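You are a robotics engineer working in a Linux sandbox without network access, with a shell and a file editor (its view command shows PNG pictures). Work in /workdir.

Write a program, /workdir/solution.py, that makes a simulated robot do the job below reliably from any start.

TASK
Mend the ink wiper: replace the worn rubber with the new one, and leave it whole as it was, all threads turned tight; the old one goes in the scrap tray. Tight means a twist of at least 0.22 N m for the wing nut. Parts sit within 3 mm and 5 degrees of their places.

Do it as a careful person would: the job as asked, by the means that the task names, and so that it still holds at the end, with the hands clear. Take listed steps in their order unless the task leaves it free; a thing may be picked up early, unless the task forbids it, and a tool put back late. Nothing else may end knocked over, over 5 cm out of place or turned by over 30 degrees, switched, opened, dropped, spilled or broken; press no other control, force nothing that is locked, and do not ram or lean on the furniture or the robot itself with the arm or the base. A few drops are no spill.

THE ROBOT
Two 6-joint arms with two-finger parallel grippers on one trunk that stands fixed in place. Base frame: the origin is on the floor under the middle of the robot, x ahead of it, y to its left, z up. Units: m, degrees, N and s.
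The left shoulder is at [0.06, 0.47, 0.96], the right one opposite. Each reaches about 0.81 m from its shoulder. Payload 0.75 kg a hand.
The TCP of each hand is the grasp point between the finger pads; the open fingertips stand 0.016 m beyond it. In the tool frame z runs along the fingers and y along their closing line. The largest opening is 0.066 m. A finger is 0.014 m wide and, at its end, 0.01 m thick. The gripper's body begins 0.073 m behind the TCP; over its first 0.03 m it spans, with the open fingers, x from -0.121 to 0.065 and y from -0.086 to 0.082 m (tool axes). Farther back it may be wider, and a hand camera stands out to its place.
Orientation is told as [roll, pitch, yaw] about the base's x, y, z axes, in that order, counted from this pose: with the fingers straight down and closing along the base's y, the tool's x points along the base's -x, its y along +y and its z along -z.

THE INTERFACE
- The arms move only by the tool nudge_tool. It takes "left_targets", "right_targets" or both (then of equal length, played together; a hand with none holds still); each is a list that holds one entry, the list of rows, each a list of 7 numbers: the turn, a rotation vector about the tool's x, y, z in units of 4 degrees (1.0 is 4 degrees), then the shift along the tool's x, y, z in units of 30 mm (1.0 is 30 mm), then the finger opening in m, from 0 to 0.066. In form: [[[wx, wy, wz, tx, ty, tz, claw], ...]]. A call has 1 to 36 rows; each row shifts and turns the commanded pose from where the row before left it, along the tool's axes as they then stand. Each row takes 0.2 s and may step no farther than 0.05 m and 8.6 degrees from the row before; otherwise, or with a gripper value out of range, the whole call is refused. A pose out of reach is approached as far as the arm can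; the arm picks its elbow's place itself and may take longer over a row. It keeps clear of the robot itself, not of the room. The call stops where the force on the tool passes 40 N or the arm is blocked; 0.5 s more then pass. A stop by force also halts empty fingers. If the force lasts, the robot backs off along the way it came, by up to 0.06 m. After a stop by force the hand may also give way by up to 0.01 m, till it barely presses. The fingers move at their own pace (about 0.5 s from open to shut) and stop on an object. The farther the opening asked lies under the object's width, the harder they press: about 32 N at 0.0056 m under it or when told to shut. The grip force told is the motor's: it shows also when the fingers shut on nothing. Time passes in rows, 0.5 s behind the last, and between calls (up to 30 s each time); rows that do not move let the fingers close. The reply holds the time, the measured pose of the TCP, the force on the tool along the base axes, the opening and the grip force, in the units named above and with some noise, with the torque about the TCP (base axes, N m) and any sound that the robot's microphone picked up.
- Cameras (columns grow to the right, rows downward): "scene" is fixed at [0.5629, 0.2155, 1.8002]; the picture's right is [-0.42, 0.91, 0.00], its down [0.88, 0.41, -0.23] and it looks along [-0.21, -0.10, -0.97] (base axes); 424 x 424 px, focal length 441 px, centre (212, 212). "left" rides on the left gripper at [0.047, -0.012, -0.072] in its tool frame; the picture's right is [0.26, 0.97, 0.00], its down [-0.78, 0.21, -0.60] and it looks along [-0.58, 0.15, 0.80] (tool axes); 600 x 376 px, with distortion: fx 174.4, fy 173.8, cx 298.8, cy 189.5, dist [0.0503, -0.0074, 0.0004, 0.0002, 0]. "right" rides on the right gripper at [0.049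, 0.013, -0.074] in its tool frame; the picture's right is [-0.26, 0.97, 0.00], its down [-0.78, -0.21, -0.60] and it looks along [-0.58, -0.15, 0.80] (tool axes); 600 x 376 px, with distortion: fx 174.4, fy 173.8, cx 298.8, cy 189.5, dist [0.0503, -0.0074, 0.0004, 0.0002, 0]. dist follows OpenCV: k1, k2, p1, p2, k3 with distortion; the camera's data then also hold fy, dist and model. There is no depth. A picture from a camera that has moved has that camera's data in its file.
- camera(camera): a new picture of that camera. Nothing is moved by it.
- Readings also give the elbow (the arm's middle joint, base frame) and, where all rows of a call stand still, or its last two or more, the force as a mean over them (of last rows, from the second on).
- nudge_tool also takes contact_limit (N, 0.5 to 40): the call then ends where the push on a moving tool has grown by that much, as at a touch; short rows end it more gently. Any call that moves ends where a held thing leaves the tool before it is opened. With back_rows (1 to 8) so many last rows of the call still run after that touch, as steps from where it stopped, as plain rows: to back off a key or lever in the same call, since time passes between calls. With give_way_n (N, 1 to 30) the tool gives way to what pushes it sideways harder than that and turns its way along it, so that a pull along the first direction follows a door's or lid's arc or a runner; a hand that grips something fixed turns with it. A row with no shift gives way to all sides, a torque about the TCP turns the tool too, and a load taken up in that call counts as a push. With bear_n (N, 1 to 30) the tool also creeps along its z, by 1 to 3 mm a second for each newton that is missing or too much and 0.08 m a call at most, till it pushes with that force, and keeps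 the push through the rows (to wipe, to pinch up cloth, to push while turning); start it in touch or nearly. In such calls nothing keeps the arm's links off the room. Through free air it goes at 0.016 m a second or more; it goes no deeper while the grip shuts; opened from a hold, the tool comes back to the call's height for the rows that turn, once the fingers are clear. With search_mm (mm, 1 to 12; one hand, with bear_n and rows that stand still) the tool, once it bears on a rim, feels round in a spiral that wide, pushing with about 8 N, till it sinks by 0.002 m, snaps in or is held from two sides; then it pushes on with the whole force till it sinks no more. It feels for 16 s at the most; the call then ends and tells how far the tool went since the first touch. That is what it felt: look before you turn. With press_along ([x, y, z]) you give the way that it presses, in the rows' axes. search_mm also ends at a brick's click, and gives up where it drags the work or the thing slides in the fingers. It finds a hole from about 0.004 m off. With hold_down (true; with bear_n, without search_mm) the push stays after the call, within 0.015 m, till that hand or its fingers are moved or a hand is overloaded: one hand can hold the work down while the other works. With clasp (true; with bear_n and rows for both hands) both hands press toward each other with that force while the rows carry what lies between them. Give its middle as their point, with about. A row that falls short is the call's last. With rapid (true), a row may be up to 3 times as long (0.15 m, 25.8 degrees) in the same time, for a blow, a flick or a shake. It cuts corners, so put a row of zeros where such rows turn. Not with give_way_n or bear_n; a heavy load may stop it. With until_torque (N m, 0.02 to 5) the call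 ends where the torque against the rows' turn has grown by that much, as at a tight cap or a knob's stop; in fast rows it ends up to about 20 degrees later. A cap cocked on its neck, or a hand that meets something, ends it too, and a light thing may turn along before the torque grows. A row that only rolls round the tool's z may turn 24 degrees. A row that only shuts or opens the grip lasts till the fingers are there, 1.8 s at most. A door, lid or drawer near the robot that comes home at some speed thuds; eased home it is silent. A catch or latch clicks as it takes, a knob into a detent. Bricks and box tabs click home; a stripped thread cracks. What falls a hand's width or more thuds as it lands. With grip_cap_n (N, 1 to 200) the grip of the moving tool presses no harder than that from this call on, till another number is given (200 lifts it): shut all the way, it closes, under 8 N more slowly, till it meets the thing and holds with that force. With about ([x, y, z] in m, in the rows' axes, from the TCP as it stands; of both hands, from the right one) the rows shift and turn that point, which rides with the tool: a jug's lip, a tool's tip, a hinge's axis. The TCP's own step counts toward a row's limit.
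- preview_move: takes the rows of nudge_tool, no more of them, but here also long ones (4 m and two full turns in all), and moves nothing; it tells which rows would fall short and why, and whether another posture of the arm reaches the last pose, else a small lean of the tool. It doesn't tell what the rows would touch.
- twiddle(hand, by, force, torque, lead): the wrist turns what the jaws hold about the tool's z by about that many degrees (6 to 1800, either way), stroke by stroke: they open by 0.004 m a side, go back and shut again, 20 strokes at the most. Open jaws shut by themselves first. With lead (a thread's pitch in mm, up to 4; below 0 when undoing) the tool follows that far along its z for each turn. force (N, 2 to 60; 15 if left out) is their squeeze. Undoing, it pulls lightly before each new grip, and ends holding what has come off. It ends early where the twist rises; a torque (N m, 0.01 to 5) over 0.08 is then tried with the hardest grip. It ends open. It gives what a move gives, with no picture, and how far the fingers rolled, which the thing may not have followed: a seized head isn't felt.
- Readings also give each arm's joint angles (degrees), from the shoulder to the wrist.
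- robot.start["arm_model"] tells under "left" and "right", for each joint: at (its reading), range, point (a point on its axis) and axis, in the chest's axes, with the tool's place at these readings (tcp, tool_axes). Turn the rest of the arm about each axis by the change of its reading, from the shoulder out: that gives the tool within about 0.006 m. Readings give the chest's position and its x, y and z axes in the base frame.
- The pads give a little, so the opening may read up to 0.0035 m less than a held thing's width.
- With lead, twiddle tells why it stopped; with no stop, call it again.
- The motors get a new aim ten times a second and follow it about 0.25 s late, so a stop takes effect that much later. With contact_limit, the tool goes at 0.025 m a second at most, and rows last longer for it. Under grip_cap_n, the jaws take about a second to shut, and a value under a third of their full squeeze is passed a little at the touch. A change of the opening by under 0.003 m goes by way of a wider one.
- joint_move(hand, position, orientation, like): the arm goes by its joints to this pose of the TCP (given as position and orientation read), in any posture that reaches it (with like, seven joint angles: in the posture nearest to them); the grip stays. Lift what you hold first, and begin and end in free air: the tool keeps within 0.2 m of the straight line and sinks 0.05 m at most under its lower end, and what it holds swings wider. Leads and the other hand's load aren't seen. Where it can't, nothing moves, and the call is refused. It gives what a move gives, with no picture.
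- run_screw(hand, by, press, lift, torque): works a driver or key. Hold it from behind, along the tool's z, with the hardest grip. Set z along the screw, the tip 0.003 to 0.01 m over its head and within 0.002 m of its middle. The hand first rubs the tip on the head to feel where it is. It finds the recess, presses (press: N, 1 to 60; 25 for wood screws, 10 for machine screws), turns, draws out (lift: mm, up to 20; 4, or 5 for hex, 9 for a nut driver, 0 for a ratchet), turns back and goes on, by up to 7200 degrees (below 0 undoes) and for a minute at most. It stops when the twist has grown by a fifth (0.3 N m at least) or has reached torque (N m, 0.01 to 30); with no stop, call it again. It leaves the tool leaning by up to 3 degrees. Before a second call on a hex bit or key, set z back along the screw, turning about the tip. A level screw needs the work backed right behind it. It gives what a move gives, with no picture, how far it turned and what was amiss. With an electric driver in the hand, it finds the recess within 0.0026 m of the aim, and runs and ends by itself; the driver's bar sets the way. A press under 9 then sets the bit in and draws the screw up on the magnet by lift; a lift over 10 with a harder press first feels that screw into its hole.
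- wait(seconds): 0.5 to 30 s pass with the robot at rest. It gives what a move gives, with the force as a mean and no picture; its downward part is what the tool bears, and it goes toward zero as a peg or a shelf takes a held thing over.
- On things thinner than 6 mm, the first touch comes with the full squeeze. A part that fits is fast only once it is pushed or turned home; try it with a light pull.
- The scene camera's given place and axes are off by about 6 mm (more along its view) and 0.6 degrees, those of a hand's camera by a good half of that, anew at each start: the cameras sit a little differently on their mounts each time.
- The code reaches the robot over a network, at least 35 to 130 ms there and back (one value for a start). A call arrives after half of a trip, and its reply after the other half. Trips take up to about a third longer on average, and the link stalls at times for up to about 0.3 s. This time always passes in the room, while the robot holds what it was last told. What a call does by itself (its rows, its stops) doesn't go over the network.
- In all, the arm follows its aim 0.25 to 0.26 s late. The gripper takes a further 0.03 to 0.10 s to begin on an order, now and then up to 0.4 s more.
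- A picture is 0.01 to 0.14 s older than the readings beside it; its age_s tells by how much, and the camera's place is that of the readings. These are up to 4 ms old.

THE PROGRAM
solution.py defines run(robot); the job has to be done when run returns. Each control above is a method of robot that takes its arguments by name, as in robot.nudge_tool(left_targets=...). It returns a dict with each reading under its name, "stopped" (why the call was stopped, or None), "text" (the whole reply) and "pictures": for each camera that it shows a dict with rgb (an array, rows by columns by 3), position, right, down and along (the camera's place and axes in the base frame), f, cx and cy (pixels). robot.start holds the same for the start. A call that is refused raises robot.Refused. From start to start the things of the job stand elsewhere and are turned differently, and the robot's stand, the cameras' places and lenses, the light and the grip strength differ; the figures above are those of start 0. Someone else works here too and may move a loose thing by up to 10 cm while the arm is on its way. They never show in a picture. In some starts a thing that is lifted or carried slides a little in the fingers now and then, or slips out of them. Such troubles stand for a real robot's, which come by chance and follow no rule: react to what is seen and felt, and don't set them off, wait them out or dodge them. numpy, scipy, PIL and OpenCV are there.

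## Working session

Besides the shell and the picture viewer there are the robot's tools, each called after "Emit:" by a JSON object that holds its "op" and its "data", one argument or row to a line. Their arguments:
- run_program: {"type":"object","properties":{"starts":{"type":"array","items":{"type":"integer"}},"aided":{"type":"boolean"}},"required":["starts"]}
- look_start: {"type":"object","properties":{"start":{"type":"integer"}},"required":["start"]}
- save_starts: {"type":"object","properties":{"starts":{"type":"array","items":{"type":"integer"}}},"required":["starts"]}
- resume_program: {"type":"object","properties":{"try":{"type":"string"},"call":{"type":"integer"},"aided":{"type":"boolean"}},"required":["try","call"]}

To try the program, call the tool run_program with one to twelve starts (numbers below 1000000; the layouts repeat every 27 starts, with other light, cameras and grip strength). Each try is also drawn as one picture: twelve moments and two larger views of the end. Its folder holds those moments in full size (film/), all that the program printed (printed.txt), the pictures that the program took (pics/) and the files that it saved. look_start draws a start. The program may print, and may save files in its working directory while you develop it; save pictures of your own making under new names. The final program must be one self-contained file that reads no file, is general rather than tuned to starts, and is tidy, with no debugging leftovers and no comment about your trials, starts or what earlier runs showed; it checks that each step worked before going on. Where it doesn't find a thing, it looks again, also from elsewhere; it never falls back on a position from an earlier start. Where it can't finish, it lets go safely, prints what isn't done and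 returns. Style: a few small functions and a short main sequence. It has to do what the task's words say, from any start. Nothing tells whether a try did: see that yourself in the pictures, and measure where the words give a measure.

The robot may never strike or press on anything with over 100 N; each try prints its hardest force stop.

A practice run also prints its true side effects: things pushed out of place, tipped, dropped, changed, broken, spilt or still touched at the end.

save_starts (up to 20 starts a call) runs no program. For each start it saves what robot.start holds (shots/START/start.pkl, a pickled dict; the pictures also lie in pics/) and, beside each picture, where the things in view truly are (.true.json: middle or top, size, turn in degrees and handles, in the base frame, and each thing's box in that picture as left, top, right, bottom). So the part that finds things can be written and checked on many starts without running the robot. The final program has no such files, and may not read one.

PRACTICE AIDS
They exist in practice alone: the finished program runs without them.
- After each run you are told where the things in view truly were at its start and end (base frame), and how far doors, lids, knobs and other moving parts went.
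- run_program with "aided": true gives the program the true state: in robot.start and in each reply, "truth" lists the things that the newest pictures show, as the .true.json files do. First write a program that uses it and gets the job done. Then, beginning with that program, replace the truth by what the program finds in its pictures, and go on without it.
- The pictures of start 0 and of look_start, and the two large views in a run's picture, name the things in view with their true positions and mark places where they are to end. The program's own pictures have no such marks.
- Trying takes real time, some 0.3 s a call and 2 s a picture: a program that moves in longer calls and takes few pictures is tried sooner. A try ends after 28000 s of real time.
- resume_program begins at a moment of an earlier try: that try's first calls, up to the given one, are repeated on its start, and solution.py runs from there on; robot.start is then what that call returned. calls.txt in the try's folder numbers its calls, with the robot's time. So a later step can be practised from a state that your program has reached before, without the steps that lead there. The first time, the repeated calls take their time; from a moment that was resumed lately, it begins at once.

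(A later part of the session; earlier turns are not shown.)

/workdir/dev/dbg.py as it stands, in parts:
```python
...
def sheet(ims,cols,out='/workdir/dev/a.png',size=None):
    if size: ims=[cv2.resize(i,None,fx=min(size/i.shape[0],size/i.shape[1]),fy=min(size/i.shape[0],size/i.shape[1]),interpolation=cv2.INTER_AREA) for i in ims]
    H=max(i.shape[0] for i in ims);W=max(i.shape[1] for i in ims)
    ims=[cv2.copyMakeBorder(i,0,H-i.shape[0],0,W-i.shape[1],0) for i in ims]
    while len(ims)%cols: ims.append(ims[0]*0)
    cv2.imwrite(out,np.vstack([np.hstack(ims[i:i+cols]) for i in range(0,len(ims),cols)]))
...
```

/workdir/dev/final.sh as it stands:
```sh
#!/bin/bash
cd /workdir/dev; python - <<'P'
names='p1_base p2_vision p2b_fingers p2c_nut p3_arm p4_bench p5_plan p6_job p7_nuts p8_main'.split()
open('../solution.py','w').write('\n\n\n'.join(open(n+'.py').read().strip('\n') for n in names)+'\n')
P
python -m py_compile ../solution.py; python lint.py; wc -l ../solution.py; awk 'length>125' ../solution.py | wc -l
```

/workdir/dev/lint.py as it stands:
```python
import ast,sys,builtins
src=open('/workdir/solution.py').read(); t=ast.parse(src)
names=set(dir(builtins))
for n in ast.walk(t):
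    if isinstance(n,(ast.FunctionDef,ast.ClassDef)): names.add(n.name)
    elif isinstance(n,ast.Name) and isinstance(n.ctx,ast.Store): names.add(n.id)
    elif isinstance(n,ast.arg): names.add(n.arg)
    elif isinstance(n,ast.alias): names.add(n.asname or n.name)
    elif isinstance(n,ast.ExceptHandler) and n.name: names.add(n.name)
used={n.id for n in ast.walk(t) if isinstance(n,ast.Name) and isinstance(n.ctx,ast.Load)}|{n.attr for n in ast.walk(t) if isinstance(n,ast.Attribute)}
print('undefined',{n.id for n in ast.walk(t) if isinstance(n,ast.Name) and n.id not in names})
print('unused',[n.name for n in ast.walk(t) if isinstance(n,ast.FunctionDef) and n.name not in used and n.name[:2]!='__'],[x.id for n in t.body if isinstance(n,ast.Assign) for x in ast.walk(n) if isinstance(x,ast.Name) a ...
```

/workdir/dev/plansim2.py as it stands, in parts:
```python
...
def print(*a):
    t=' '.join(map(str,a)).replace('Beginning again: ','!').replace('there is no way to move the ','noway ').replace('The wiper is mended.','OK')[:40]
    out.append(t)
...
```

```bash
cd /workdir/runs; for r in 387 412 306 410; do echo "== $r"; awk '{$1=$1};1' 039_start$r/log.txt | grep -B3 -A9 -E "TROUBLE" | grep -v "creep\|survey\|free_hands" | sed -E 's/\[ /[/g; s/ +/ /g' | cut -c1-150 | head -40; done; grep -h SOUND 039_*/log.txt | awk '{$1=$1};1' | cut -c1-60 | head -20
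```

```text
== 387
781 c683 locate wiper [0. 0.2 -0.1 -0. 0. 0.1] s0.85 n52 k2
781 c683 regard [0. 0. -0.1 -0.2 -0. 0. ] s1.00 n156 k4 rel [-0.7 -0.7 33.3 -0.9 -0.3 -0.1] true [0.1 -0.8 38. 0. ]t1
789 c692 STOP stopped in row 1 (left hand): the held thing left the tool; the commanded pose is now the measured one
789 c692 TROUBLE the left arm was stopped: stopped in row 1 (left hand): the held thing left the tool; the commanded pose is now the measured one
805 c703 examine new rubber
810 c705 locate new rubber [-0.5 -5.1 13.8 9.7 1.3 -0.9] s0.95 n159 k5 [425.4 28.1 763.8 -88.1] new[413. 26. 767.]y-88.0t11
810 c705 locate wiper [-1.2 -5.6 -1.2 0.4 0. -0.8] s0.96 n170 k2
810 c705 relate -> False [0.1 0.4 15. 9.3 1.3 -0. ] true [-0.2 0.2 17. 0. ]t11
810 c705 leg left g0.0 [425.1 28.3 760. -88.4] True
810 c705 take new rubber left g0.0
--
833 c729 seat left
839 c733 locate wiper [-9.9 -25.5 9.5 6.2 -4.4 -1.4] s0.40 n76 k2
839 c733 locate wiper [-1.8 -19.4 5.4 0.5 0.2 2.4] s0.32 n50 k0
839 c733 TROUBLE the wiper is not where it was
848 c743 tight spots
848 c743 lay left
860 c754 release lead 0.6 T 0.05 F [1.1, -0.8, 11.6] w 0.0492
875 c766 examine new rubber
--
1751 c1534 regard [1.2 0.1 -0.1 0.6 -0.2 0.6] s0.99 n97 k4 rel [0.8 -1.1 10.2 0.4 0.2 0.4] true
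1751 c1534 lay left
1756 c1537 STOP stopped in row 2 (left hand): the held thing left the tool; the commanded pose is now the measured one
1756 c1537 TROUBLE the left arm was stopped: stopped in row 2 (left hand): the held thing left the tool; the commanded pose is now the measured one
1767 c1545 wiper_leg left g3.8 [-9.1 -4.1 0. 0. 0. -16. ]
1767 c1545 examine wiper
1772 c1547 locate wiper [-1. -4.7 -0.9 -0.6 0.1 -1.5] s0.96 n359 k2
1772 c1547 examine wiper
1776 c1549 locate wiper [-0.1 -0.5 -0.2 -0.2 0. -0.1] s0.95 n359 k2
== 412
633 c538 closed w25.3 [-11.7 0.9 17.8]
641 c548 regard [0. 0. 0. 0. 0. 0.] s0.21 n17 k4 rel [0.8 1.3 41.7 0.7 0.1 0.4] true [-0.9 -0.4 22. 0. ]t0
641 c548 TROUBLE the clamp bar does not sit in the fingers as it should
642 c549 STOP stopped in row 1 (left hand): the held thing left the tool; the commanded pose is now the measured one
642 c549 TROUBLE the left arm was stopped: stopped in row 1 (left hand): the held thing left the tool; the commanded pose is now the measured one
655 c560 examine clamp bar
660 c562 locate clamp bar [-3.3 -3.4 17.6 0.7 0.8 -0.2] s0.95 n185 k11 [452.3 85.3 767.6 -96.2] clamp[446. 91. 772.]y-95.0t0
660 c562 locate wiper [-2.9 -1.9 -0.8 -0. 0.5 0.1] s0.91 n246 k2
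660 c562 relate -> True [0.2 -0.3 18.4 0.7 0.3 0.2] true [-0.9 -0.4 22. 0. ]t0
660 c562 leg left g0.7 [607.7 180. 750. -15. ] False
660 c562 take clamp bar left g0.7
== 306
730 c644 leg left g0.3 [428.3 5.3 760. -88.8] True
730 c644 seat left
733 c645 STOP stopped in row 5 (left hand): the held thing left the tool; the commanded pose is now the measured one
733 c645 TROUBLE the left arm was stopped: stopped in row 5 (left hand): the held thing left the tool; the commanded pose is now the measured one
742 c653 examine new rubber
746 c655 locate new rubber [3.8 3.9 18.2 18.4 -1.1 -6.6] s0.97 n265 k5 [577.4 255.4 768.2 157.2] new[590. 278. 769.]y158.0t17
746 c655 relate -> False [-246.8 154.5 18.2 12.1 -18. -111. ] true [-253.1 155.9 19. -113. ]t17
746 c655 tight spots
756 c662 tight spots
== 410
1581 c1405 leg right g1.1 [529.8 -129.9 758. 174.4] True
1581 c1405 lay right
1584 c1406 STOP stopped in row 5 (right hand): the held thing left the tool; the commanded pose is now the measured one
1584 c1406 TROUBLE the right arm was stopped: stopped in row 5 (right hand): the held thing left the tool; the commanded pose is now the measured one
1594 c1414 examine scrap tray
1599 c1416 locate scrap tray [-0.6 -0.4 1.2 0.2 0.1 -0.4] s0.69 n270 k4 [530.3 -118.8 751.2 -6. ] scrap[515. -120. 765.]y-95.0t0
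1603 c1418 locate scrap tray [0.5 0.4 -1.6 0.5 -0.3 0.4] s0.68 n546 k4 [530.8 -118.4 749.5 -5.5] scrap[515. -120. 765.]y-95.0t0
1609 c1420 locate scrap tray [-1. 0.3 0.4 -0. -0.1 -0.1] s0.77 n468 k2 [530. -118.1 750.4 -5.6] scrap[515. -120. 765.]y-95.0t0
1609 c1420 examine worn rubber
1620 c1424 locate worn rubber [4.4 1.3 -1.9 0.1 -0.9 -1.4] s0.95 n208 k1 [475.6 59.1 748.1 -124.3] worn[457. 64. 754.]y-125.0t0
1620 c1424 relate -> False [207.2 42.1 -1.9 0.1 -0.9 -0.3] true [201.8 49.8 4. 1. ]t0
```

```bash
cd /workdir/dev; ./final.sh; awk 'length>120' ../solution.py | wc -l; grep -nE "open\(|pickle|truth|import " ../solution.py; grep -niE "#.*(start [0-9]|trial|run [0-9]|earlier)" ../solution.py; cp ../solution.py old/solution_v37.py; python -c "print([(s,s%27) for s in range(1000,1012)])"
```

```text
undefined set()
unused [] []
1911 ../solution.py
0
0
2:from collections import namedtuple
3:from itertools import product
5:import cv2
6:import numpy as np
7:from scipy.ndimage import map_coordinates, median
8:from scipy.spatial.transform import Rotation
[(1000, 1), (1001, 2), (1002, 3), (1003, 4), (1004, 5), (1005, 6), (1006, 7), (1007, 8), (1008, 9), (1009, 10), (1010, 11), (1011, 12)]
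```

Emit:
{"op": "run_program", "data": {
  "starts": [1000,1001,1002,1003,1004,1005,1006,1007,1008,1009,1010,1011]
}}

```text
start 1000: the program ran to its end; ended at 1711 s after 1516 calls; force stops 0; side effects: none; picture: runs/040_start1000/film.png
truly, at the start (base frame, m): wiper handle middle [0.432, 0.018, 0.767], turned -35.0 degrees; new rubber middle [0.289, 0.233, 0.769], turned -122.0 degrees; clamp bar middle [0.418, -0.002, 0.772], turned -35.0 degrees; wing nut middle [0.373, 0.03, 0.785], turned -35.0 degrees; wing nut middle [0.463, -0.033, 0.785], turned -35.0 degrees; worn rubber middle [0.412, -0.011, 0.764], turned -35.0 degrees; tray top [0.351, -0.257, 0.754], turned -104.0 degrees; spares board middle [0.333, 0.253, 0.759], turned -103.0 degrees; scrap tray middle [0.351, -0.257, 0.765], turned -104.0 degrees; foam offcut middle [0.585, 0.244, 0.752]; flowered cloth middle [0.593, 0.312, 0.753]; cloth scrap middle [0.476, 0.408, 0.751]; rubber band middle [0.408, -0.431, 0.751], turned -90.0 degrees; jar lid middle [0.514, -0.476, 0.813], turned -90.0 degrees
truly, at the end (base frame, m): wiper handle middle [0.433, 0.015, 0.767], turned -31.0 degrees; new rubber middle [0.414, -0.014, 0.764], turned -32.0 degrees; clamp bar middle [0.421, -0.004, 0.772], turned -31.0 degrees; wing nut middle [0.374, 0.024, 0.785], turned -38.0 degrees; wing nut middle [0.468, -0.033, 0.785], turned -81.0 degrees; worn rubber middle [0.351, -0.259, 0.758], turned -14.0 degrees; tray top [0.351, -0.257, 0.754], turned -104.0 degrees; cardboard sheet middle [0.325, -0.59, 0.752], turned -90.0 degrees; bottle cap middle [0.504, -0.603, 0.89], turned -162.0 degrees; masking tape wad middle [0.382, -0.565, 0.758], turned -115.0 degrees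; rubber band middle [0.43, -0.505, 0.754], turned -90.0 degrees; rubber band middle [0.432, -0.501, 0.752], turned -90.0 degrees; rubber band middle [0.408, -0.431, 0.751], turned -90.0 degrees; rubber band middle [0.439, -0.5, 0.755], turned -90.0 degrees; cardboard disc middle [0.433, -0.56, 0.751], turned -90.0 degrees; rubber band middle [0.438, -0.499, 0.751], turned -90.0 degrees
The wiper is mended.

start 1001: the program ran to its end; ended at 1792 s after 1649 calls; force stops 1, the hardest at 40 N; side effects: none; picture: runs/040_start1001/film.png
truly, at the start (base frame, m): wiper handle middle [0.485, 0.014, 0.767], turned -114.0 degrees; new rubber middle [0.527, 0.165, 0.761], turned 179.0 degrees; clamp bar middle [0.463, 0.024, 0.772], turned -114.0 degrees; wing nut middle [0.486, 0.074, 0.785], turned -114.0 degrees; wing nut middle [0.441, -0.026, 0.785], turned -114.0 degrees; worn rubber middle [0.453, 0.029, 0.764], turned -114.0 degrees; tray top [0.481, -0.182, 0.754], turned -81.0 degrees; scrap tray middle [0.481, -0.182, 0.765], turned -81.0 degrees; spares board middle [0.432, 0.28, 0.759], turned -89.0 degrees; rubber band middle [0.508, -0.381, 0.751], turned -90.0 degrees; cord offcut middle [0.561, -0.382, 0.752]
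truly, at the end (base frame, m): wiper handle middle [0.483, 0.016, 0.767], turned -111.0 degrees; new rubber middle [0.45, 0.029, 0.764], turned -111.0 degrees; clamp bar middle [0.461, 0.025, 0.772], turned -111.0 degrees; wing nut middle [0.48, 0.076, 0.785], turned 87.0 degrees; wing nut middle [0.441, -0.027, 0.785], turned -91.0 degrees; worn rubber middle [0.478, -0.185, 0.758], turned -171.0 degrees; tray top [0.482, -0.181, 0.754], turned -81.0 degrees; cardboard sheet middle [0.425, -0.54, 0.752], turned -90.0 degrees; masking tape wad middle [0.482, -0.515, 0.758], turned -115.0 degrees; bottle cap middle [0.604, -0.553, 0.89], turned -162.0 degrees; cardboard disc middle [0.533, -0.51, 0.751], turned -90.0 degrees; rubber band middle [0.536, -0.563, 0.752], turned -90.0 degrees; masking tape wad middle [0.544, -0.579, 0.759], turned -138.0 degrees; spares board middle [0.432, 0.28, 0.759], turned -89.0 degrees; ink bottle middle [0.604, -0.553, 0.822], turned -162.0 degrees; cardboard disc middle [0.572, -0.485, 0.751], turned -90.0 degrees
Beginning again: the left arm was stopped: stopped in row 1 (left hand): the force on the tool passed its limit at 40 N (the readings are from after the stop); the commanded pose is now the measured one
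The wiper is mended.

start 1002: the program ran to its end; ended at 1664 s after 1521 calls; force stops 0; side effects: none; picture: runs/040_start1002/film.png
truly, at the start (base frame, m): wiper handle middle [0.406, 0.033, 0.767], turned -75.0 degrees; new rubber middle [0.418, 0.33, 0.772], turned -117.0 degrees; clamp bar middle [0.383, 0.027, 0.772], turned -75.0 degrees; wing nut middle [0.369, 0.08, 0.785], turned -75.0 degrees; wing nut middle [0.397, -0.026, 0.785], turned -75.0 degrees; worn rubber middle [0.372, 0.024, 0.764], turned -75.0 degrees; tray top [0.43, -0.169, 0.754], turned -77.0 degrees; scrap tray middle [0.43, -0.169, 0.765], turned -77.0 degrees; spares board middle [0.405, 0.333, 0.759], turned -85.0 degrees; rubber band middle [0.459, -0.331, 0.751], turned -90.0 degrees; cord offcut middle [0.511, -0.332, 0.752]; foam offcut middle [0.635, 0.344, 0.752]; flowered cloth middle [0.643, 0.412, 0.753]; cloth scrap middle [0.526, 0.508, 0.751]; masking tape wad middle [0.432, -0.465, 0.758], turned -115.0 degrees; bottle cap middle [0.556, -0.441, 0.785], turned -90.0 degrees
truly, at the end (base frame, m): wiper handle middle [0.405, 0.037, 0.767], turned -77.0 degrees; new rubber middle [0.371, 0.028, 0.764], turned -77.0 degrees; clamp bar middle [0.382, 0.031, 0.772], turned -76.0 degrees; wing nut middle [0.37, 0.085, 0.785], turned 116.0 degrees; wing nut middle [0.395, -0.022, 0.785], turned -80.0 degrees; worn rubber middle [0.428, -0.167, 0.758], turned -166.0 degrees; tray top [0.43, -0.169, 0.754], turned -77.0 degrees; cardboard sheet middle [0.375, -0.49, 0.752], turned -90.0 degrees; bottle cap middle [0.554, -0.503, 0.89], turned -162.0 degrees; masking tape wad middle [0.494, -0.529, 0.759], turned -138.0 degrees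; spares board middle [0.405, 0.333, 0.759], turned -85.0 degrees; ink bottle middle [0.554, -0.503, 0.822], turned -162.0 degrees; rubber band middle [0.488, -0.399, 0.751], turned -90.0 degrees; rubber band middle [0.459, -0.331, 0.751], turned -90.0 degrees; cardboard disc middle [0.522, -0.435, 0.751], turned -90.0 degrees; bottle cap middle [0.556, -0.441, 0.785], turned -90.0 degrees
The wiper is mended.

start 1003: the program ran to its end; ended at 1773 s after 1588 calls; force stops 0; side effects: none; picture: runs/040_start1003/film.png
truly, at the start (base frame, m): wiper handle middle [0.408, 0.033, 0.767], turned -75.0 degrees; new rubber middle [0.469, 0.241, 0.772], turned -48.0 degrees; clamp bar middle [0.385, 0.027, 0.772], turned -75.0 degrees; wing nut middle [0.371, 0.08, 0.785], turned -75.0 degrees; wing nut middle [0.4, -0.026, 0.785], turned -75.0 degrees; worn rubber middle [0.374, 0.024, 0.764], turned -75.0 degrees; tray top [0.443, -0.182, 0.754], turned -82.0 degrees; spares board middle [0.455, 0.326, 0.759], turned -104.0 degrees; scrap tray middle [0.443, -0.182, 0.765], turned -82.0 degrees; rubber band middle [0.508, -0.331, 0.751], turned -90.0 degrees; cord offcut middle [0.561, -0.332, 0.752]; foam offcut middle [0.685, 0.344, 0.752]; jar lid middle [0.614, -0.376, 0.813], turned -90.0 degrees
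truly, at the end (base frame, m): wiper handle middle [0.41, 0.035, 0.767], turned -70.0 degrees; new rubber middle [0.377, 0.024, 0.764], turned -69.0 degrees; clamp bar middle [0.388, 0.028, 0.772], turned -69.0 degrees; wing nut middle [0.369, 0.079, 0.785], turned 124.0 degrees; wing nut middle [0.407, -0.024, 0.785], turned -99.0 degrees; worn rubber middle [0.441, -0.183, 0.758], turned -173.0 degrees; tray top [0.443, -0.182, 0.754], turned -82.0 degrees; cardboard sheet middle [0.425, -0.49, 0.752], turned -90.0 degrees; masking tape wad middle [0.482, -0.465, 0.758], turned -115.0 degrees; bottle cap middle [0.604, -0.503, 0.89], turned -162.0 degrees; rubber band middle [0.536, -0.513, 0.752], turned -90.0 degrees; spares board middle [0.455, 0.326, 0.759], turned -104.0 degrees; masking tape wad middle [0.544, -0.529, 0.759], turned -138.0 degrees; cardboard disc middle [0.533, -0.46, 0.751], turned -90.0 degrees; rubber band middle [0.533, -0.404, 0.754], turned -87.0 degrees; rubber band middle [0.533, -0.401, 0.752], turned -89.0 degrees
Beginning again: the right arm was stopped: stopped in row 1 (right hand): the held thing left the tool; the commanded pose is now the measured one
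Beginning again: the right arm was stopped: stopped in row 7 (right hand): the held thing left the tool; the commanded pose is now the measured one
The wiper is mended.

start 1004: the program ran to its end; ended at 1337 s after 963 calls; force stops 0; side effects: none; picture: runs/040_start1004/film.png
truly, at the start (base frame, m): wiper handle middle [0.568, 0.133, 0.767], turned -88.0 degrees; new rubber middle [0.444, 0.167, 0.754], turned 103.0 degrees; clamp bar middle [0.545, 0.132, 0.772], turned -88.0 degrees; wing nut middle [0.543, 0.187, 0.785], turned -88.0 degrees; wing nut middle [0.547, 0.078, 0.785], turned -88.0 degrees; worn rubber middle [0.533, 0.132, 0.764], turned -88.0 degrees; tray top [0.515, -0.12, 0.754], turned -95.0 degrees; scrap tray middle [0.515, -0.12, 0.765], turned -95.0 degrees; spares board middle [0.487, 0.402, 0.759], turned -93.0 degrees; rubber band middle [0.559, -0.281, 0.751], turned -90.0 degrees; cord offcut middle [0.611, -0.282, 0.752]; jar lid middle [0.664, -0.326, 0.813], turned -90.0 degrees
truly, at the end (base frame, m): wiper handle middle [0.573, 0.188, 0.767], turned -91.0 degrees; new rubber middle [0.471, 0.126, 0.754], turned -91.0 degrees; clamp bar middle [0.549, 0.188, 0.772], turned -91.0 degrees; wing nut middle [0.469, 0.374, 0.767], turned -4.0 degrees; wing nut middle [0.57, 0.121, 0.781], turned -136.0 degrees; worn rubber middle [0.537, 0.188, 0.764], turned -91.0 degrees; tray top [0.515, -0.12, 0.754], turned -95.0 degrees; cardboard sheet middle [0.475, -0.44, 0.752], turned -90.0 degrees; spares board middle [0.486, 0.403, 0.759], turned -92.0 degrees; masking tape wad middle [0.532, -0.415, 0.758], turned -115.0 degrees; masking tape wad middle [0.594, -0.479, 0.759], turned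 -138.0 degrees; cardboard disc middle [0.583, -0.41, 0.751], turned -90.0 degrees
Beginning again: a wing nut is not on its stud
Beginning again: there is no way to move the wing nut
Beginning again: there is no way to move the wing nut
Beginning again: there is no way to move the wing nut
Beginning again: there is no way to move the wing nut
Beginning again: there is no way to move the wing nut
Beginning again: there is no way to move the wing nut
Beginning again: the wing nut was not found
Beginning again: the wing nut was not found
Beginning again: the wing nut was not found
Beginning again: the wing nut was not found
Beginning again: the wing nut was not found
Beginning again: the wing nut was not found
Beginning again: the wing nut was not found
Stopped: the work on the wing nut keeps failing. Not done: put_by wing nut, put_by clamp bar, remove worn rubber, fit new rubber, fit clamp bar, fasten wing nut, fasten wing nut, throw_out worn rubber, put_back wiper

start 1005: the program ran to its end; ended at 1576 s after 1410 calls; force stops 0; side effects: none; picture: runs/040_start1005/film.png
truly, at the start (base frame, m): wiper handle middle [0.454, 0.028, 0.767], turned -86.0 degrees; new rubber middle [0.458, 0.262, 0.762], turned 143.0 degrees; clamp bar middle [0.431, 0.027, 0.772], turned -86.0 degrees; wing nut middle [0.427, 0.082, 0.785], turned -86.0 degrees; wing nut middle [0.434, -0.028, 0.785], turned -86.0 degrees; worn rubber middle [0.419, 0.026, 0.764], turned -86.0 degrees; tray top [0.41, -0.228, 0.754], turned -113.0 degrees; scrap tray middle [0.41, -0.228, 0.765], turned -113.0 degrees; spares board middle [0.378, 0.281, 0.759], turned -73.0 degrees; rubber band middle [0.459, -0.381, 0.751], turned -90.0 degrees; cord offcut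 middle [0.511, -0.382, 0.752]; jar lid middle [0.564, -0.426, 0.813], turned -90.0 degrees; rubber band middle [0.489, -0.45, 0.755], turned -90.0 degrees; rubber band middle [0.488, -0.449, 0.751], turned -90.0 degrees; pigment jar middle [0.564, -0.426, 0.784], turned -90.0 degrees
truly, at the end (base frame, m): wiper handle middle [0.46, 0.03, 0.767], turned -85.0 degrees; new rubber middle [0.424, 0.026, 0.764], turned -85.0 degrees; clamp bar middle [0.436, 0.027, 0.772], turned -85.0 degrees; wing nut middle [0.431, 0.082, 0.785], turned 116.0 degrees; wing nut middle [0.441, -0.027, 0.785], turned 102.0 degrees; worn rubber middle [0.408, -0.23, 0.758], turned -23.0 degrees; tray top [0.41, -0.228, 0.754], turned -113.0 degrees; cardboard sheet middle [0.375, -0.54, 0.752], turned -90.0 degrees; masking tape wad middle [0.432, -0.515, 0.758], turned -115.0 degrees; bottle cap middle [0.554, -0.553, 0.89], turned -162.0 degrees; cardboard disc middle [0.483, -0.51, 0.751], turned -90.0 degrees; rubber band middle [0.486, -0.563, 0.752], turned -90.0 degrees; rubber band middle [0.489, -0.45, 0.755], turned -90.0 degrees; masking tape wad middle [0.494, -0.579, 0.759], turned -138.0 degrees; rubber band middle [0.488, -0.449, 0.751], turned -90.0 degrees; rubber band middle [0.459, -0.381, 0.751], turned -90.0 degrees
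The wiper is mended.

start 1006: the program ran to its end; ended at 1637 s after 1499 calls; force stops 0; side effects: none; picture: runs/040_start1006/film.png
truly, at the start (base frame, m): wiper handle middle [0.503, 0.075, 0.767], turned -103.0 degrees; new rubber middle [0.51, 0.34, 0.77], turned 22.0 degrees; clamp bar middle [0.48, 0.08, 0.772], turned -103.0 degrees; wing nut middle [0.492, 0.134, 0.785], turned -103.0 degrees; wing nut middle [0.467, 0.027, 0.785], turned -103.0 degrees; worn rubber middle [0.468, 0.083, 0.764], turned -103.0 degrees; tray top [0.59, -0.094, 0.754], turned -89.0 degrees; spares board middle [0.549, 0.382, 0.759], turned -107.0 degrees; scrap tray middle [0.59, -0.094, 0.765], turned -89.0 degrees
truly, at the end (base frame, m): wiper handle middle [0.506, 0.074, 0.767], turned -100.0 degrees; new rubber middle [0.471, 0.081, 0.764], turned -100.0 degrees; clamp bar middle [0.483, 0.079, 0.772], turned -100.0 degrees; wing nut middle [0.492, 0.133, 0.785], turned 81.0 degrees; wing nut middle [0.473, 0.024, 0.785], turned 150.0 degrees; worn rubber middle [0.587, -0.094, 0.758], turned -173.0 degrees; tray top [0.59, -0.094, 0.754], turned -89.0 degrees; cardboard sheet middle [0.525, -0.44, 0.752], turned -90.0 degrees; spares board middle [0.549, 0.383, 0.759], turned -107.0 degrees
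Beginning again: the left arm was stopped: stopped in row 4 (left hand): the held thing left the tool; the commanded pose is now the measured one
Beginning again: the left arm was stopped: stopped in row 26 (left hand): the held thing left the tool; the commanded pose is now the measured one
The wiper is mended.

start 1007: the program ran to its end; ended at 1549 s after 1311 calls; force stops 0; side effects: none; picture: runs/040_start1007/film.png
truly, at the start (base frame, m): wiper handle middle [0.434, -0.041, 0.767], turned -48.0 degrees; new rubber middle [0.369, 0.295, 0.772], turned 89.0 degrees; clamp bar middle [0.417, -0.057, 0.772], turned -48.0 degrees; wing nut middle [0.38, -0.016, 0.785], turned -48.0 degrees; wing nut middle [0.454, -0.098, 0.785], turned -48.0 degrees; worn rubber middle [0.408, -0.065, 0.764], turned -48.0 degrees; tray top [0.338, -0.272, 0.754], turned -93.0 degrees; scrap tray middle [0.338, -0.272, 0.765], turned -93.0 degrees; spares board middle [0.342, 0.217, 0.759], turned -85.0 degrees; rubber band middle [0.408, -0.431, 0.751], turned -90.0 degrees; cord offcut middle [0.461, -0.432, 0.752]; jar lid middle [0.514, -0.476, 0.813], turned -90.0 degrees; rubber band middle [0.439, -0.5, 0.755], turned -90.0 degrees; rubber band middle [0.438, -0.499, 0.751], turned -90.0 degrees; rubber band middle [0.432, -0.501, 0.752], turned -90.0 degrees; rubber band middle [0.43, -0.505, 0.754], turned -90.0 degrees
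truly, at the end (base frame, m): wiper handle middle [0.432, -0.042, 0.767], turned -50.0 degrees; new rubber middle [0.405, -0.064, 0.764], turned -50.0 degrees; clamp bar middle [0.414, -0.057, 0.772], turned -50.0 degrees; wing nut middle [0.379, -0.015, 0.785], turned -94.0 degrees; wing nut middle [0.45, -0.099, 0.785], turned 75.0 degrees; worn rubber middle [0.337, -0.278, 0.758], turned -3.0 degrees; tray top [0.338, -0.272, 0.754], turned -93.0 degrees; cardboard sheet middle [0.325, -0.59, 0.752], turned -90.0 degrees; bottle cap middle [0.504, -0.603, 0.89], turned -162.0 degrees; masking tape wad middle [0.382, -0.565, 0.758], turned -115.0 degrees; rubber band middle [0.43, -0.505, 0.754], turned -90.0 degrees; rubber band middle [0.408, -0.431, 0.751], turned -90.0 degrees; rubber band middle [0.432, -0.501, 0.752], turned -90.0 degrees; rubber band middle [0.439, -0.5, 0.755], turned -90.0 degrees; rubber band middle [0.438, -0.499, 0.751], turned -90.0 degrees; cardboard disc middle [0.433, -0.56, 0.751], turned -90.0 degrees
The wiper is mended.

start 1008: the program ran to its end; ended at 985 s after 828 calls; force stops 0; side effects: none; picture: runs/040_start1008/film.png
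truly, at the start (base frame, m): wiper handle middle [0.522, 0.055, 0.767], turned -130.0 degrees; new rubber middle [0.591, 0.28, 0.768], turned 166.0 degrees; clamp bar middle [0.503, 0.07, 0.772], turned -130.0 degrees; wing nut middle [0.539, 0.112, 0.785], turned -130.0 degrees; wing nut middle [0.468, 0.028, 0.785], turned -130.0 degrees; worn rubber middle [0.495, 0.077, 0.764], turned -130.0 degrees; tray top [0.578, -0.169, 0.754], turned -104.0 degrees; spares board middle [0.551, 0.331, 0.759], turned -87.0 degrees; scrap tray middle [0.578, -0.169, 0.765], turned -104.0 degrees
truly, at the end (base frame, m): wiper handle middle [0.541, 0.039, 0.767], turned -133.0 degrees; new rubber middle [0.524, 0.162, 0.763], turned -169.0 degrees; clamp bar middle [0.524, 0.055, 0.772], turned -133.0 degrees; wing nut middle [0.561, 0.095, 0.785], turned -133.0 degrees; wing nut middle [0.487, 0.015, 0.785], turned -133.0 degrees; worn rubber middle [0.516, 0.063, 0.764], turned -133.0 degrees; tray top [0.578, -0.169, 0.754], turned -104.0 degrees; cardboard sheet middle [0.525, -0.49, 0.752], turned -90.0 degrees; masking tape wad middle [0.582, -0.465, 0.758], turned -115.0 degrees
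Beginning again: the left arm was stopped: stopped in row 1 (left hand): the held thing left the tool; the commanded pose is now the measured one
Beginning again: a wing nut is out of reach
Beginning again: a wing nut is out of reach
Beginning again: a wing nut is out of reach
Beginning again: a wing nut is out of reach
Beginning again: the new rubber met something on its way down
Beginning again: a wing nut is out of reach
Beginning again: the new rubber met something on its way down
Beginning again: a wing nut is out of reach
Beginning again: a wing nut is out of reach
Beginning again: a wing nut is out of reach
Beginning again: a wing nut is out of reach
Beginning again: a wing nut is out of reach
Beginning again: a wing nut is out of reach
Stopped: the work on the wing nut keeps failing. Not done: put_by wing nut, put_by wing nut, put_by clamp bar, remove worn rubber, fit new rubber, fit clamp bar, fasten wing nut, fasten wing nut, throw_out worn rubber, put_back wiper

start 1009: the program ran to its end; ended at 1515 s after 1318 calls; force stops 0; side effects: none; picture: runs/040_start1009/film.png
truly, at the start (base frame, m): wiper handle middle [0.404, 0.165, 0.767], turned -93.0 degrees; new rubber middle [0.384, 0.393, 0.768], turned 83.0 degrees; clamp bar middle [0.381, 0.166, 0.772], turned -93.0 degrees; wing nut middle [0.383, 0.221, 0.785], turned -93.0 degrees; wing nut middle [0.378, 0.111, 0.785], turned -93.0 degrees; worn rubber middle [0.369, 0.167, 0.764], turned -93.0 degrees; tray top [0.465, -0.055, 0.754], turned -84.0 degrees; spares board middle [0.452, 0.407, 0.759], turned -78.0 degrees; scrap tray middle [0.465, -0.055, 0.765], turned -84.0 degrees; cloth scrap middle [0.576, 0.558, 0.751]; foam offcut middle [0.685, 0.394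, 0.752]; flowered cloth middle [0.693, 0.462, 0.753]
truly, at the end (base frame, m): wiper handle middle [0.406, 0.165, 0.767], turned -90.0 degrees; new rubber middle [0.371, 0.166, 0.764], turned -90.0 degrees; clamp bar middle [0.383, 0.166, 0.772], turned -90.0 degrees; wing nut middle [0.383, 0.22, 0.785], turned 114.0 degrees; wing nut middle [0.382, 0.11, 0.785], turned 148.0 degrees; worn rubber middle [0.464, -0.054, 0.758], turned -174.0 degrees; tray top [0.465, -0.055, 0.754], turned -84.0 degrees; cardboard sheet middle [0.425, -0.44, 0.752], turned -90.0 degrees; spares board middle [0.452, 0.407, 0.759], turned -78.0 degrees; ink bottle middle [0.604, -0.453, 0.822], turned -162.0 degrees; cloth scrap middle [0.576, 0.558, 0.751]; bottle cap middle [0.672, -0.495, 0.89], turned -162.0 degrees; bottle cap middle [0.606, -0.391, 0.785], turned -90.0 degrees; rubber band middle [0.509, -0.281, 0.751], turned -90.0 degrees
The wiper is mended.

start 1010: the program ran to its end; ended at 1606 s after 1346 calls; force stops 0; side effects: none; picture: runs/040_start1010/film.png
truly, at the start (base frame, m): wiper handle middle [0.521, 0.087, 0.767], turned -110.0 degrees; new rubber middle [0.478, 0.326, 0.762], turned -179.0 degrees; clamp bar middle [0.499, 0.095, 0.772], turned -110.0 degrees; wing nut middle [0.517, 0.146, 0.785], turned -110.0 degrees; wing nut middle [0.48, 0.043, 0.785], turned -110.0 degrees; worn rubber middle [0.488, 0.099, 0.764], turned -110.0 degrees; tray top [0.522, -0.165, 0.754], turned -77.0 degrees; spares board middle [0.486, 0.349, 0.759], turned -104.0 degrees; scrap tray middle [0.522, -0.165, 0.765], turned -77.0 degrees
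truly, at the end (base frame, m): wiper handle middle [0.522, 0.088, 0.767], turned -109.0 degrees; new rubber middle [0.489, 0.098, 0.764], turned -109.0 degrees; clamp bar middle [0.5, 0.096, 0.772], turned -109.0 degrees; wing nut middle [0.518, 0.147, 0.785], turned 72.0 degrees; wing nut middle [0.482, 0.043, 0.785], turned 70.0 degrees; worn rubber middle [0.521, -0.164, 0.758], turned -166.0 degrees; tray top [0.522, -0.165, 0.754], turned -77.0 degrees; cardboard sheet middle [0.475, -0.49, 0.752], turned -90.0 degrees; masking tape wad middle [0.532, -0.465, 0.758], turned -115.0 degrees; spares board middle [0.486, 0.344, 0.759], turned -103.0 degrees; bottle cap middle [0.654, -0.503, 0.89], turned -162.0 degrees; rubber band middle [0.586, -0.513, 0.752], turned -90.0 degrees; cardboard disc middle [0.583, -0.46, 0.751], turned -90.0 degrees; masking tape wad middle [0.594, -0.529, 0.759], turned -138.0 degrees; rubber band middle [0.595, -0.517, 0.751], turned -90.0 degrees; rubber band middle [0.582, -0.405, 0.754], turned -90.0 degrees
The wiper is mended.

start 1011: the program ran to its end; ended at 1791 s after 1544 calls; force stops 0; side effects: none; picture: runs/040_start1011/film.png
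truly, at the start (base frame, m): wiper handle middle [0.435, -0.047, 0.767], turned -43.0 degrees; new rubber middle [0.288, 0.116, 0.764], turned 91.0 degrees; clamp bar middle [0.42, -0.064, 0.772], turned -43.0 degrees; wing nut middle [0.379, -0.027, 0.785], turned -43.0 degrees; wing nut middle [0.46, -0.102, 0.785], turned -43.0 degrees; worn rubber middle [0.412, -0.073, 0.764], turned -43.0 degrees; tray top [0.416, -0.328, 0.754], turned -81.0 degrees; scrap tray middle [0.416, -0.328, 0.765], turned -81.0 degrees; spares board middle [0.369, 0.217, 0.759], turned -93.0 degrees; rubber band middle [0.458, -0.481, 0.751], turned -90.0 degrees; jar lid middle [0.564, -0.526, 0.813], turned -90.0 degrees; cord offcut middle [0.511, -0.482, 0.752]; pigment jar middle [0.564, -0.526, 0.784], turned -90.0 degrees; rubber band middle [0.489, -0.55, 0.755], turned -90.0 degrees; rubber band middle [0.482, -0.551, 0.752], turned -90.0 degrees; rubber band middle [0.488, -0.549, 0.751], turned -90.0 degrees
truly, at the end (base frame, m): wiper handle middle [0.433, -0.043, 0.767], turned -45.0 degrees; new rubber middle [0.408, -0.068, 0.764], turned -45.0 degrees; clamp bar middle [0.416, -0.06, 0.772], turned -45.0 degrees; wing nut middle [0.377, -0.021, 0.785], turned -100.0 degrees; wing nut middle [0.456, -0.099, 0.785], turned -110.0 degrees; worn rubber middle [0.414, -0.33, 0.758], turned 9.0 degrees; tray top [0.416, -0.328, 0.754], turned -81.0 degrees; cardboard sheet middle [0.375, -0.64, 0.752], turned -90.0 degrees; masking tape wad middle [0.432, -0.615, 0.758], turned -115.0 degrees; rubber band middle [0.458, -0.481, 0.751], turned -90.0 degrees; rubber band middle [0.48, -0.555, 0.754], turned -90.0 degrees; bottle cap middle [0.554, -0.653, 0.89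], turned -162.0 degrees; rubber band middle [0.482, -0.551, 0.752], turned -90.0 degrees; rubber band middle [0.489, -0.55, 0.755], turned -90.0 degrees; rubber band middle [0.488, -0.549, 0.751], turned -90.0 degrees; cardboard disc middle [0.483, -0.61, 0.751], turned -90.0 degrees
Beginning again: the right arm was stopped: stopped in row 4 (right hand): the held thing left the tool; the commanded pose is now the measured one
The wiper is mended.
```

View /workdir/runs/040_start1004/film.png

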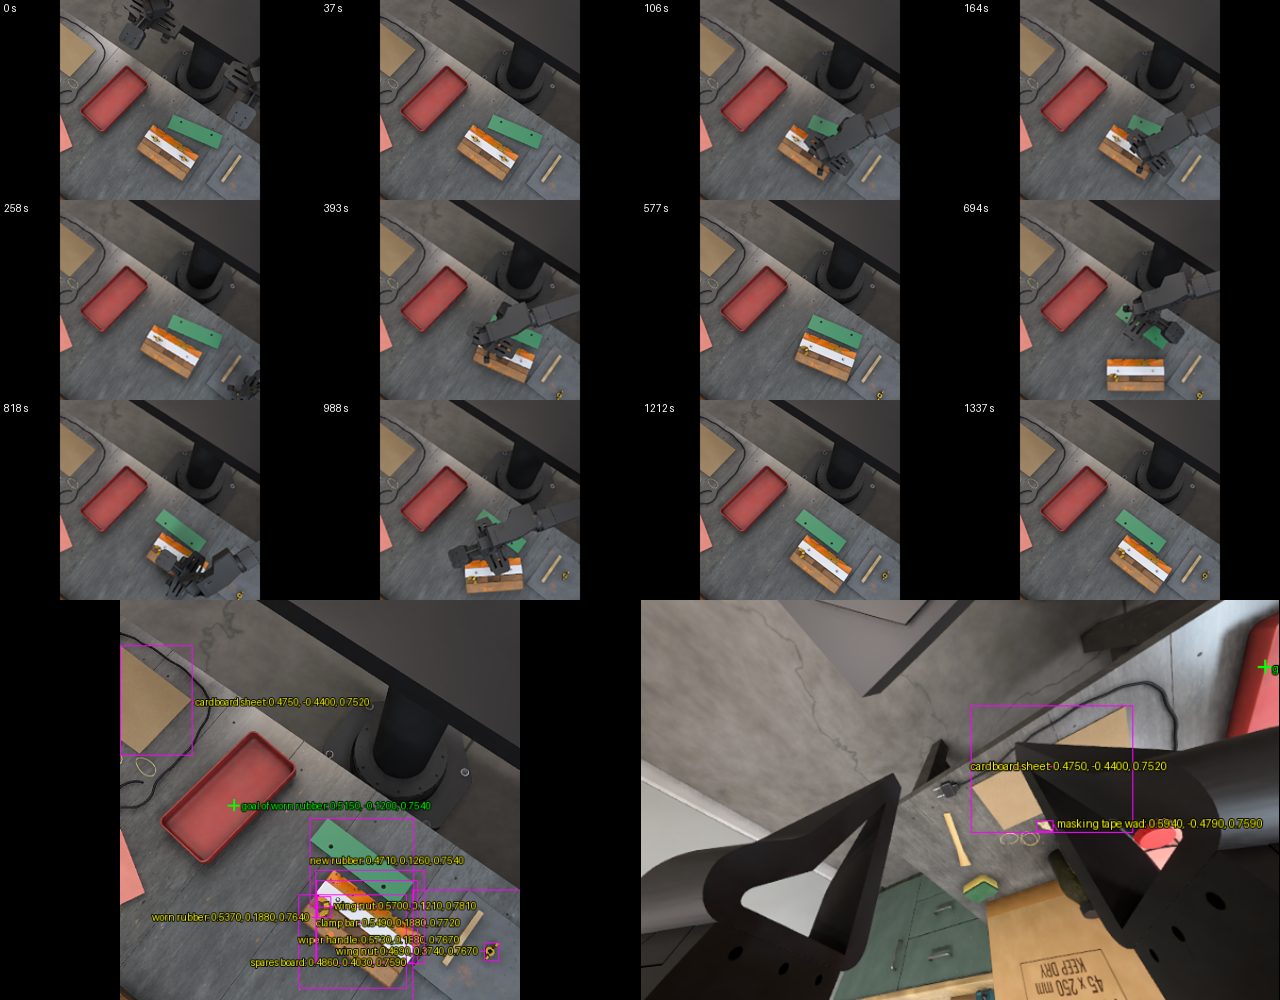

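View /workdir/runs/040_start1008/film.png

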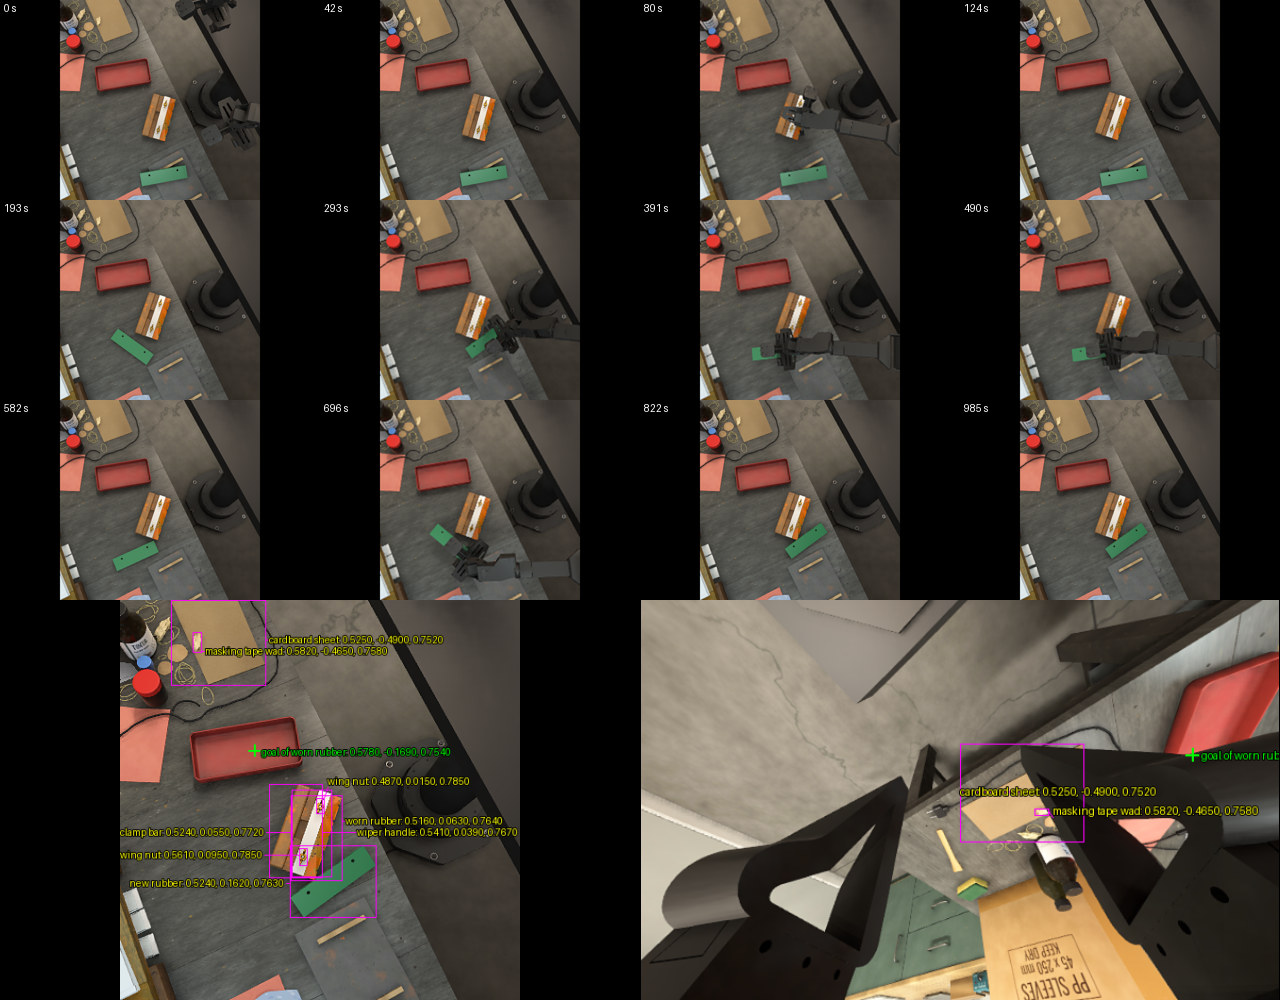

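```bash
cd /workdir/runs; ls 040_start1004 | head; ls 040_start1004/pics | wc -l; head -5 040_start1004/calls.txt | cut -c1-250; ls 040_start1004/pics | grep png | sed -n '1,400p' | tr '\n' ' ' | sed 's/.png//g' | cut -c1-2500
```

```text
calls.txt
film
film.png
pics
printed.txt
solution.py
280
1 3.7 s nudge_tool
2 4.5 s joint_move
3 8.6 s nudge_tool
4 9.4 s joint_move
5 9.5 s camera
000_left 000_right 000_scene 006_scene 010_left 012_left 014_left 015_left 022_right 024_right 026_right 027_right 031_scene 032_scene 034_left 038_scene 041_left 043_left 045_left 048_left 073_left 1001_scene 1003_left 1005_left 1007_left 108_left 144_left 177_left 186_left 207_left 222_left 230_left 239_left 244_left 245_left 264_left 267_scene 269_left 271_left 273_left 303_left 327_left 329_left 331_left 334_left 353_left 386_left 414_left 442_left 454_left 464_left 475_left 485_left 501_scene 503_left 505_left 507_left 509_left 511_left 514_left 516_left 523_scene 525_left 527_left 529_left 555_left 578_left 580_left 583_left 590_scene 592_left 595_left 597_left 622_left 644_left 646_left 648_left 650_left 653_left 656_left 658_left 660_left 662_left 665_left 667_left 669_left 677_scene 679_left 681_left 683_left 706_left 729_left 731_left 733_left 740_scene 742_left 744_left 746_left 774_left 799_left 801_left 803_left 811_scene 813_left 815_left 817_left 845_left 863_left 866_left 868_left 870_left 877_scene 879_left 881_left 883_left 903_left 922_left 924_left 927_left 934_scene 936_left 938_left 940_left 942_left 949_scene 951_left 953_left 955_left 962_scene 964_left 966_left 968_left 975_scene 977_left 979_left 981_left 988_scene 990_left 992_left 994_left 
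```

```bash
cd /workdir/dev; python - <<'P'
exec(open('dbg.py').read())
d='/workdir/runs/040_start1004/pics/'
ims=[]
for n in (334,353,386,414,442,454,464,475,485,503,505,507):
    im=cv2.imread(d+f'{n}_left.png')[40:300,150:450]; im=cv2.resize(im,None,fx=1.5,fy=1.5,interpolation=cv2.INTER_CUBIC); cv2.putText(im,str(n),(5,20),0,.7,(0,255,255),2); ims.append(im)
sheet(ims,4)
P
sed -n '425,490p' /workdir/runs/040_start1004/calls.txt | awk '{printf "%s:%s%s ",$1,$2,($4=="camera"?"C":"")}'
```

```text
425:485.2 426:486.5 427:487.5 428:490.0 429:490.8 430:491.7 431:494.3 432:494.3C 433:495.4 434:496.2 435:496.9 436:497.9 437:498.8 438:501.5 439:502.2 440:503.2 441:505.7 442:505.8C 443:506.9 444:507.6 445:508.6 446:509.3 447:510.2 448:510.9 449:511.7 450:512.4 451:513.7 452:514.4 453:515.2 454:516.5 455:523.1 456:523.9 457:524.0C 458:528.9 459:529.0C 460:534.8 461:534.9C 462:542.6 463:542.7C 464:548.4 465:548.5C 466:551.5 467:551.6C 468:557.6 469:557.6C 470:565.4 471:565.4C 472:569.4 473:570.1 474:570.9 475:571.6 476:576.4 477:577.2 478:577.3C 479:582.1 480:582.2C 481:586.1 482:586.1C 483:587.8 484:587.8C 485:588.9 486:589.7 487:590.4 488:591.2 489:591.9 490:592.8 
```

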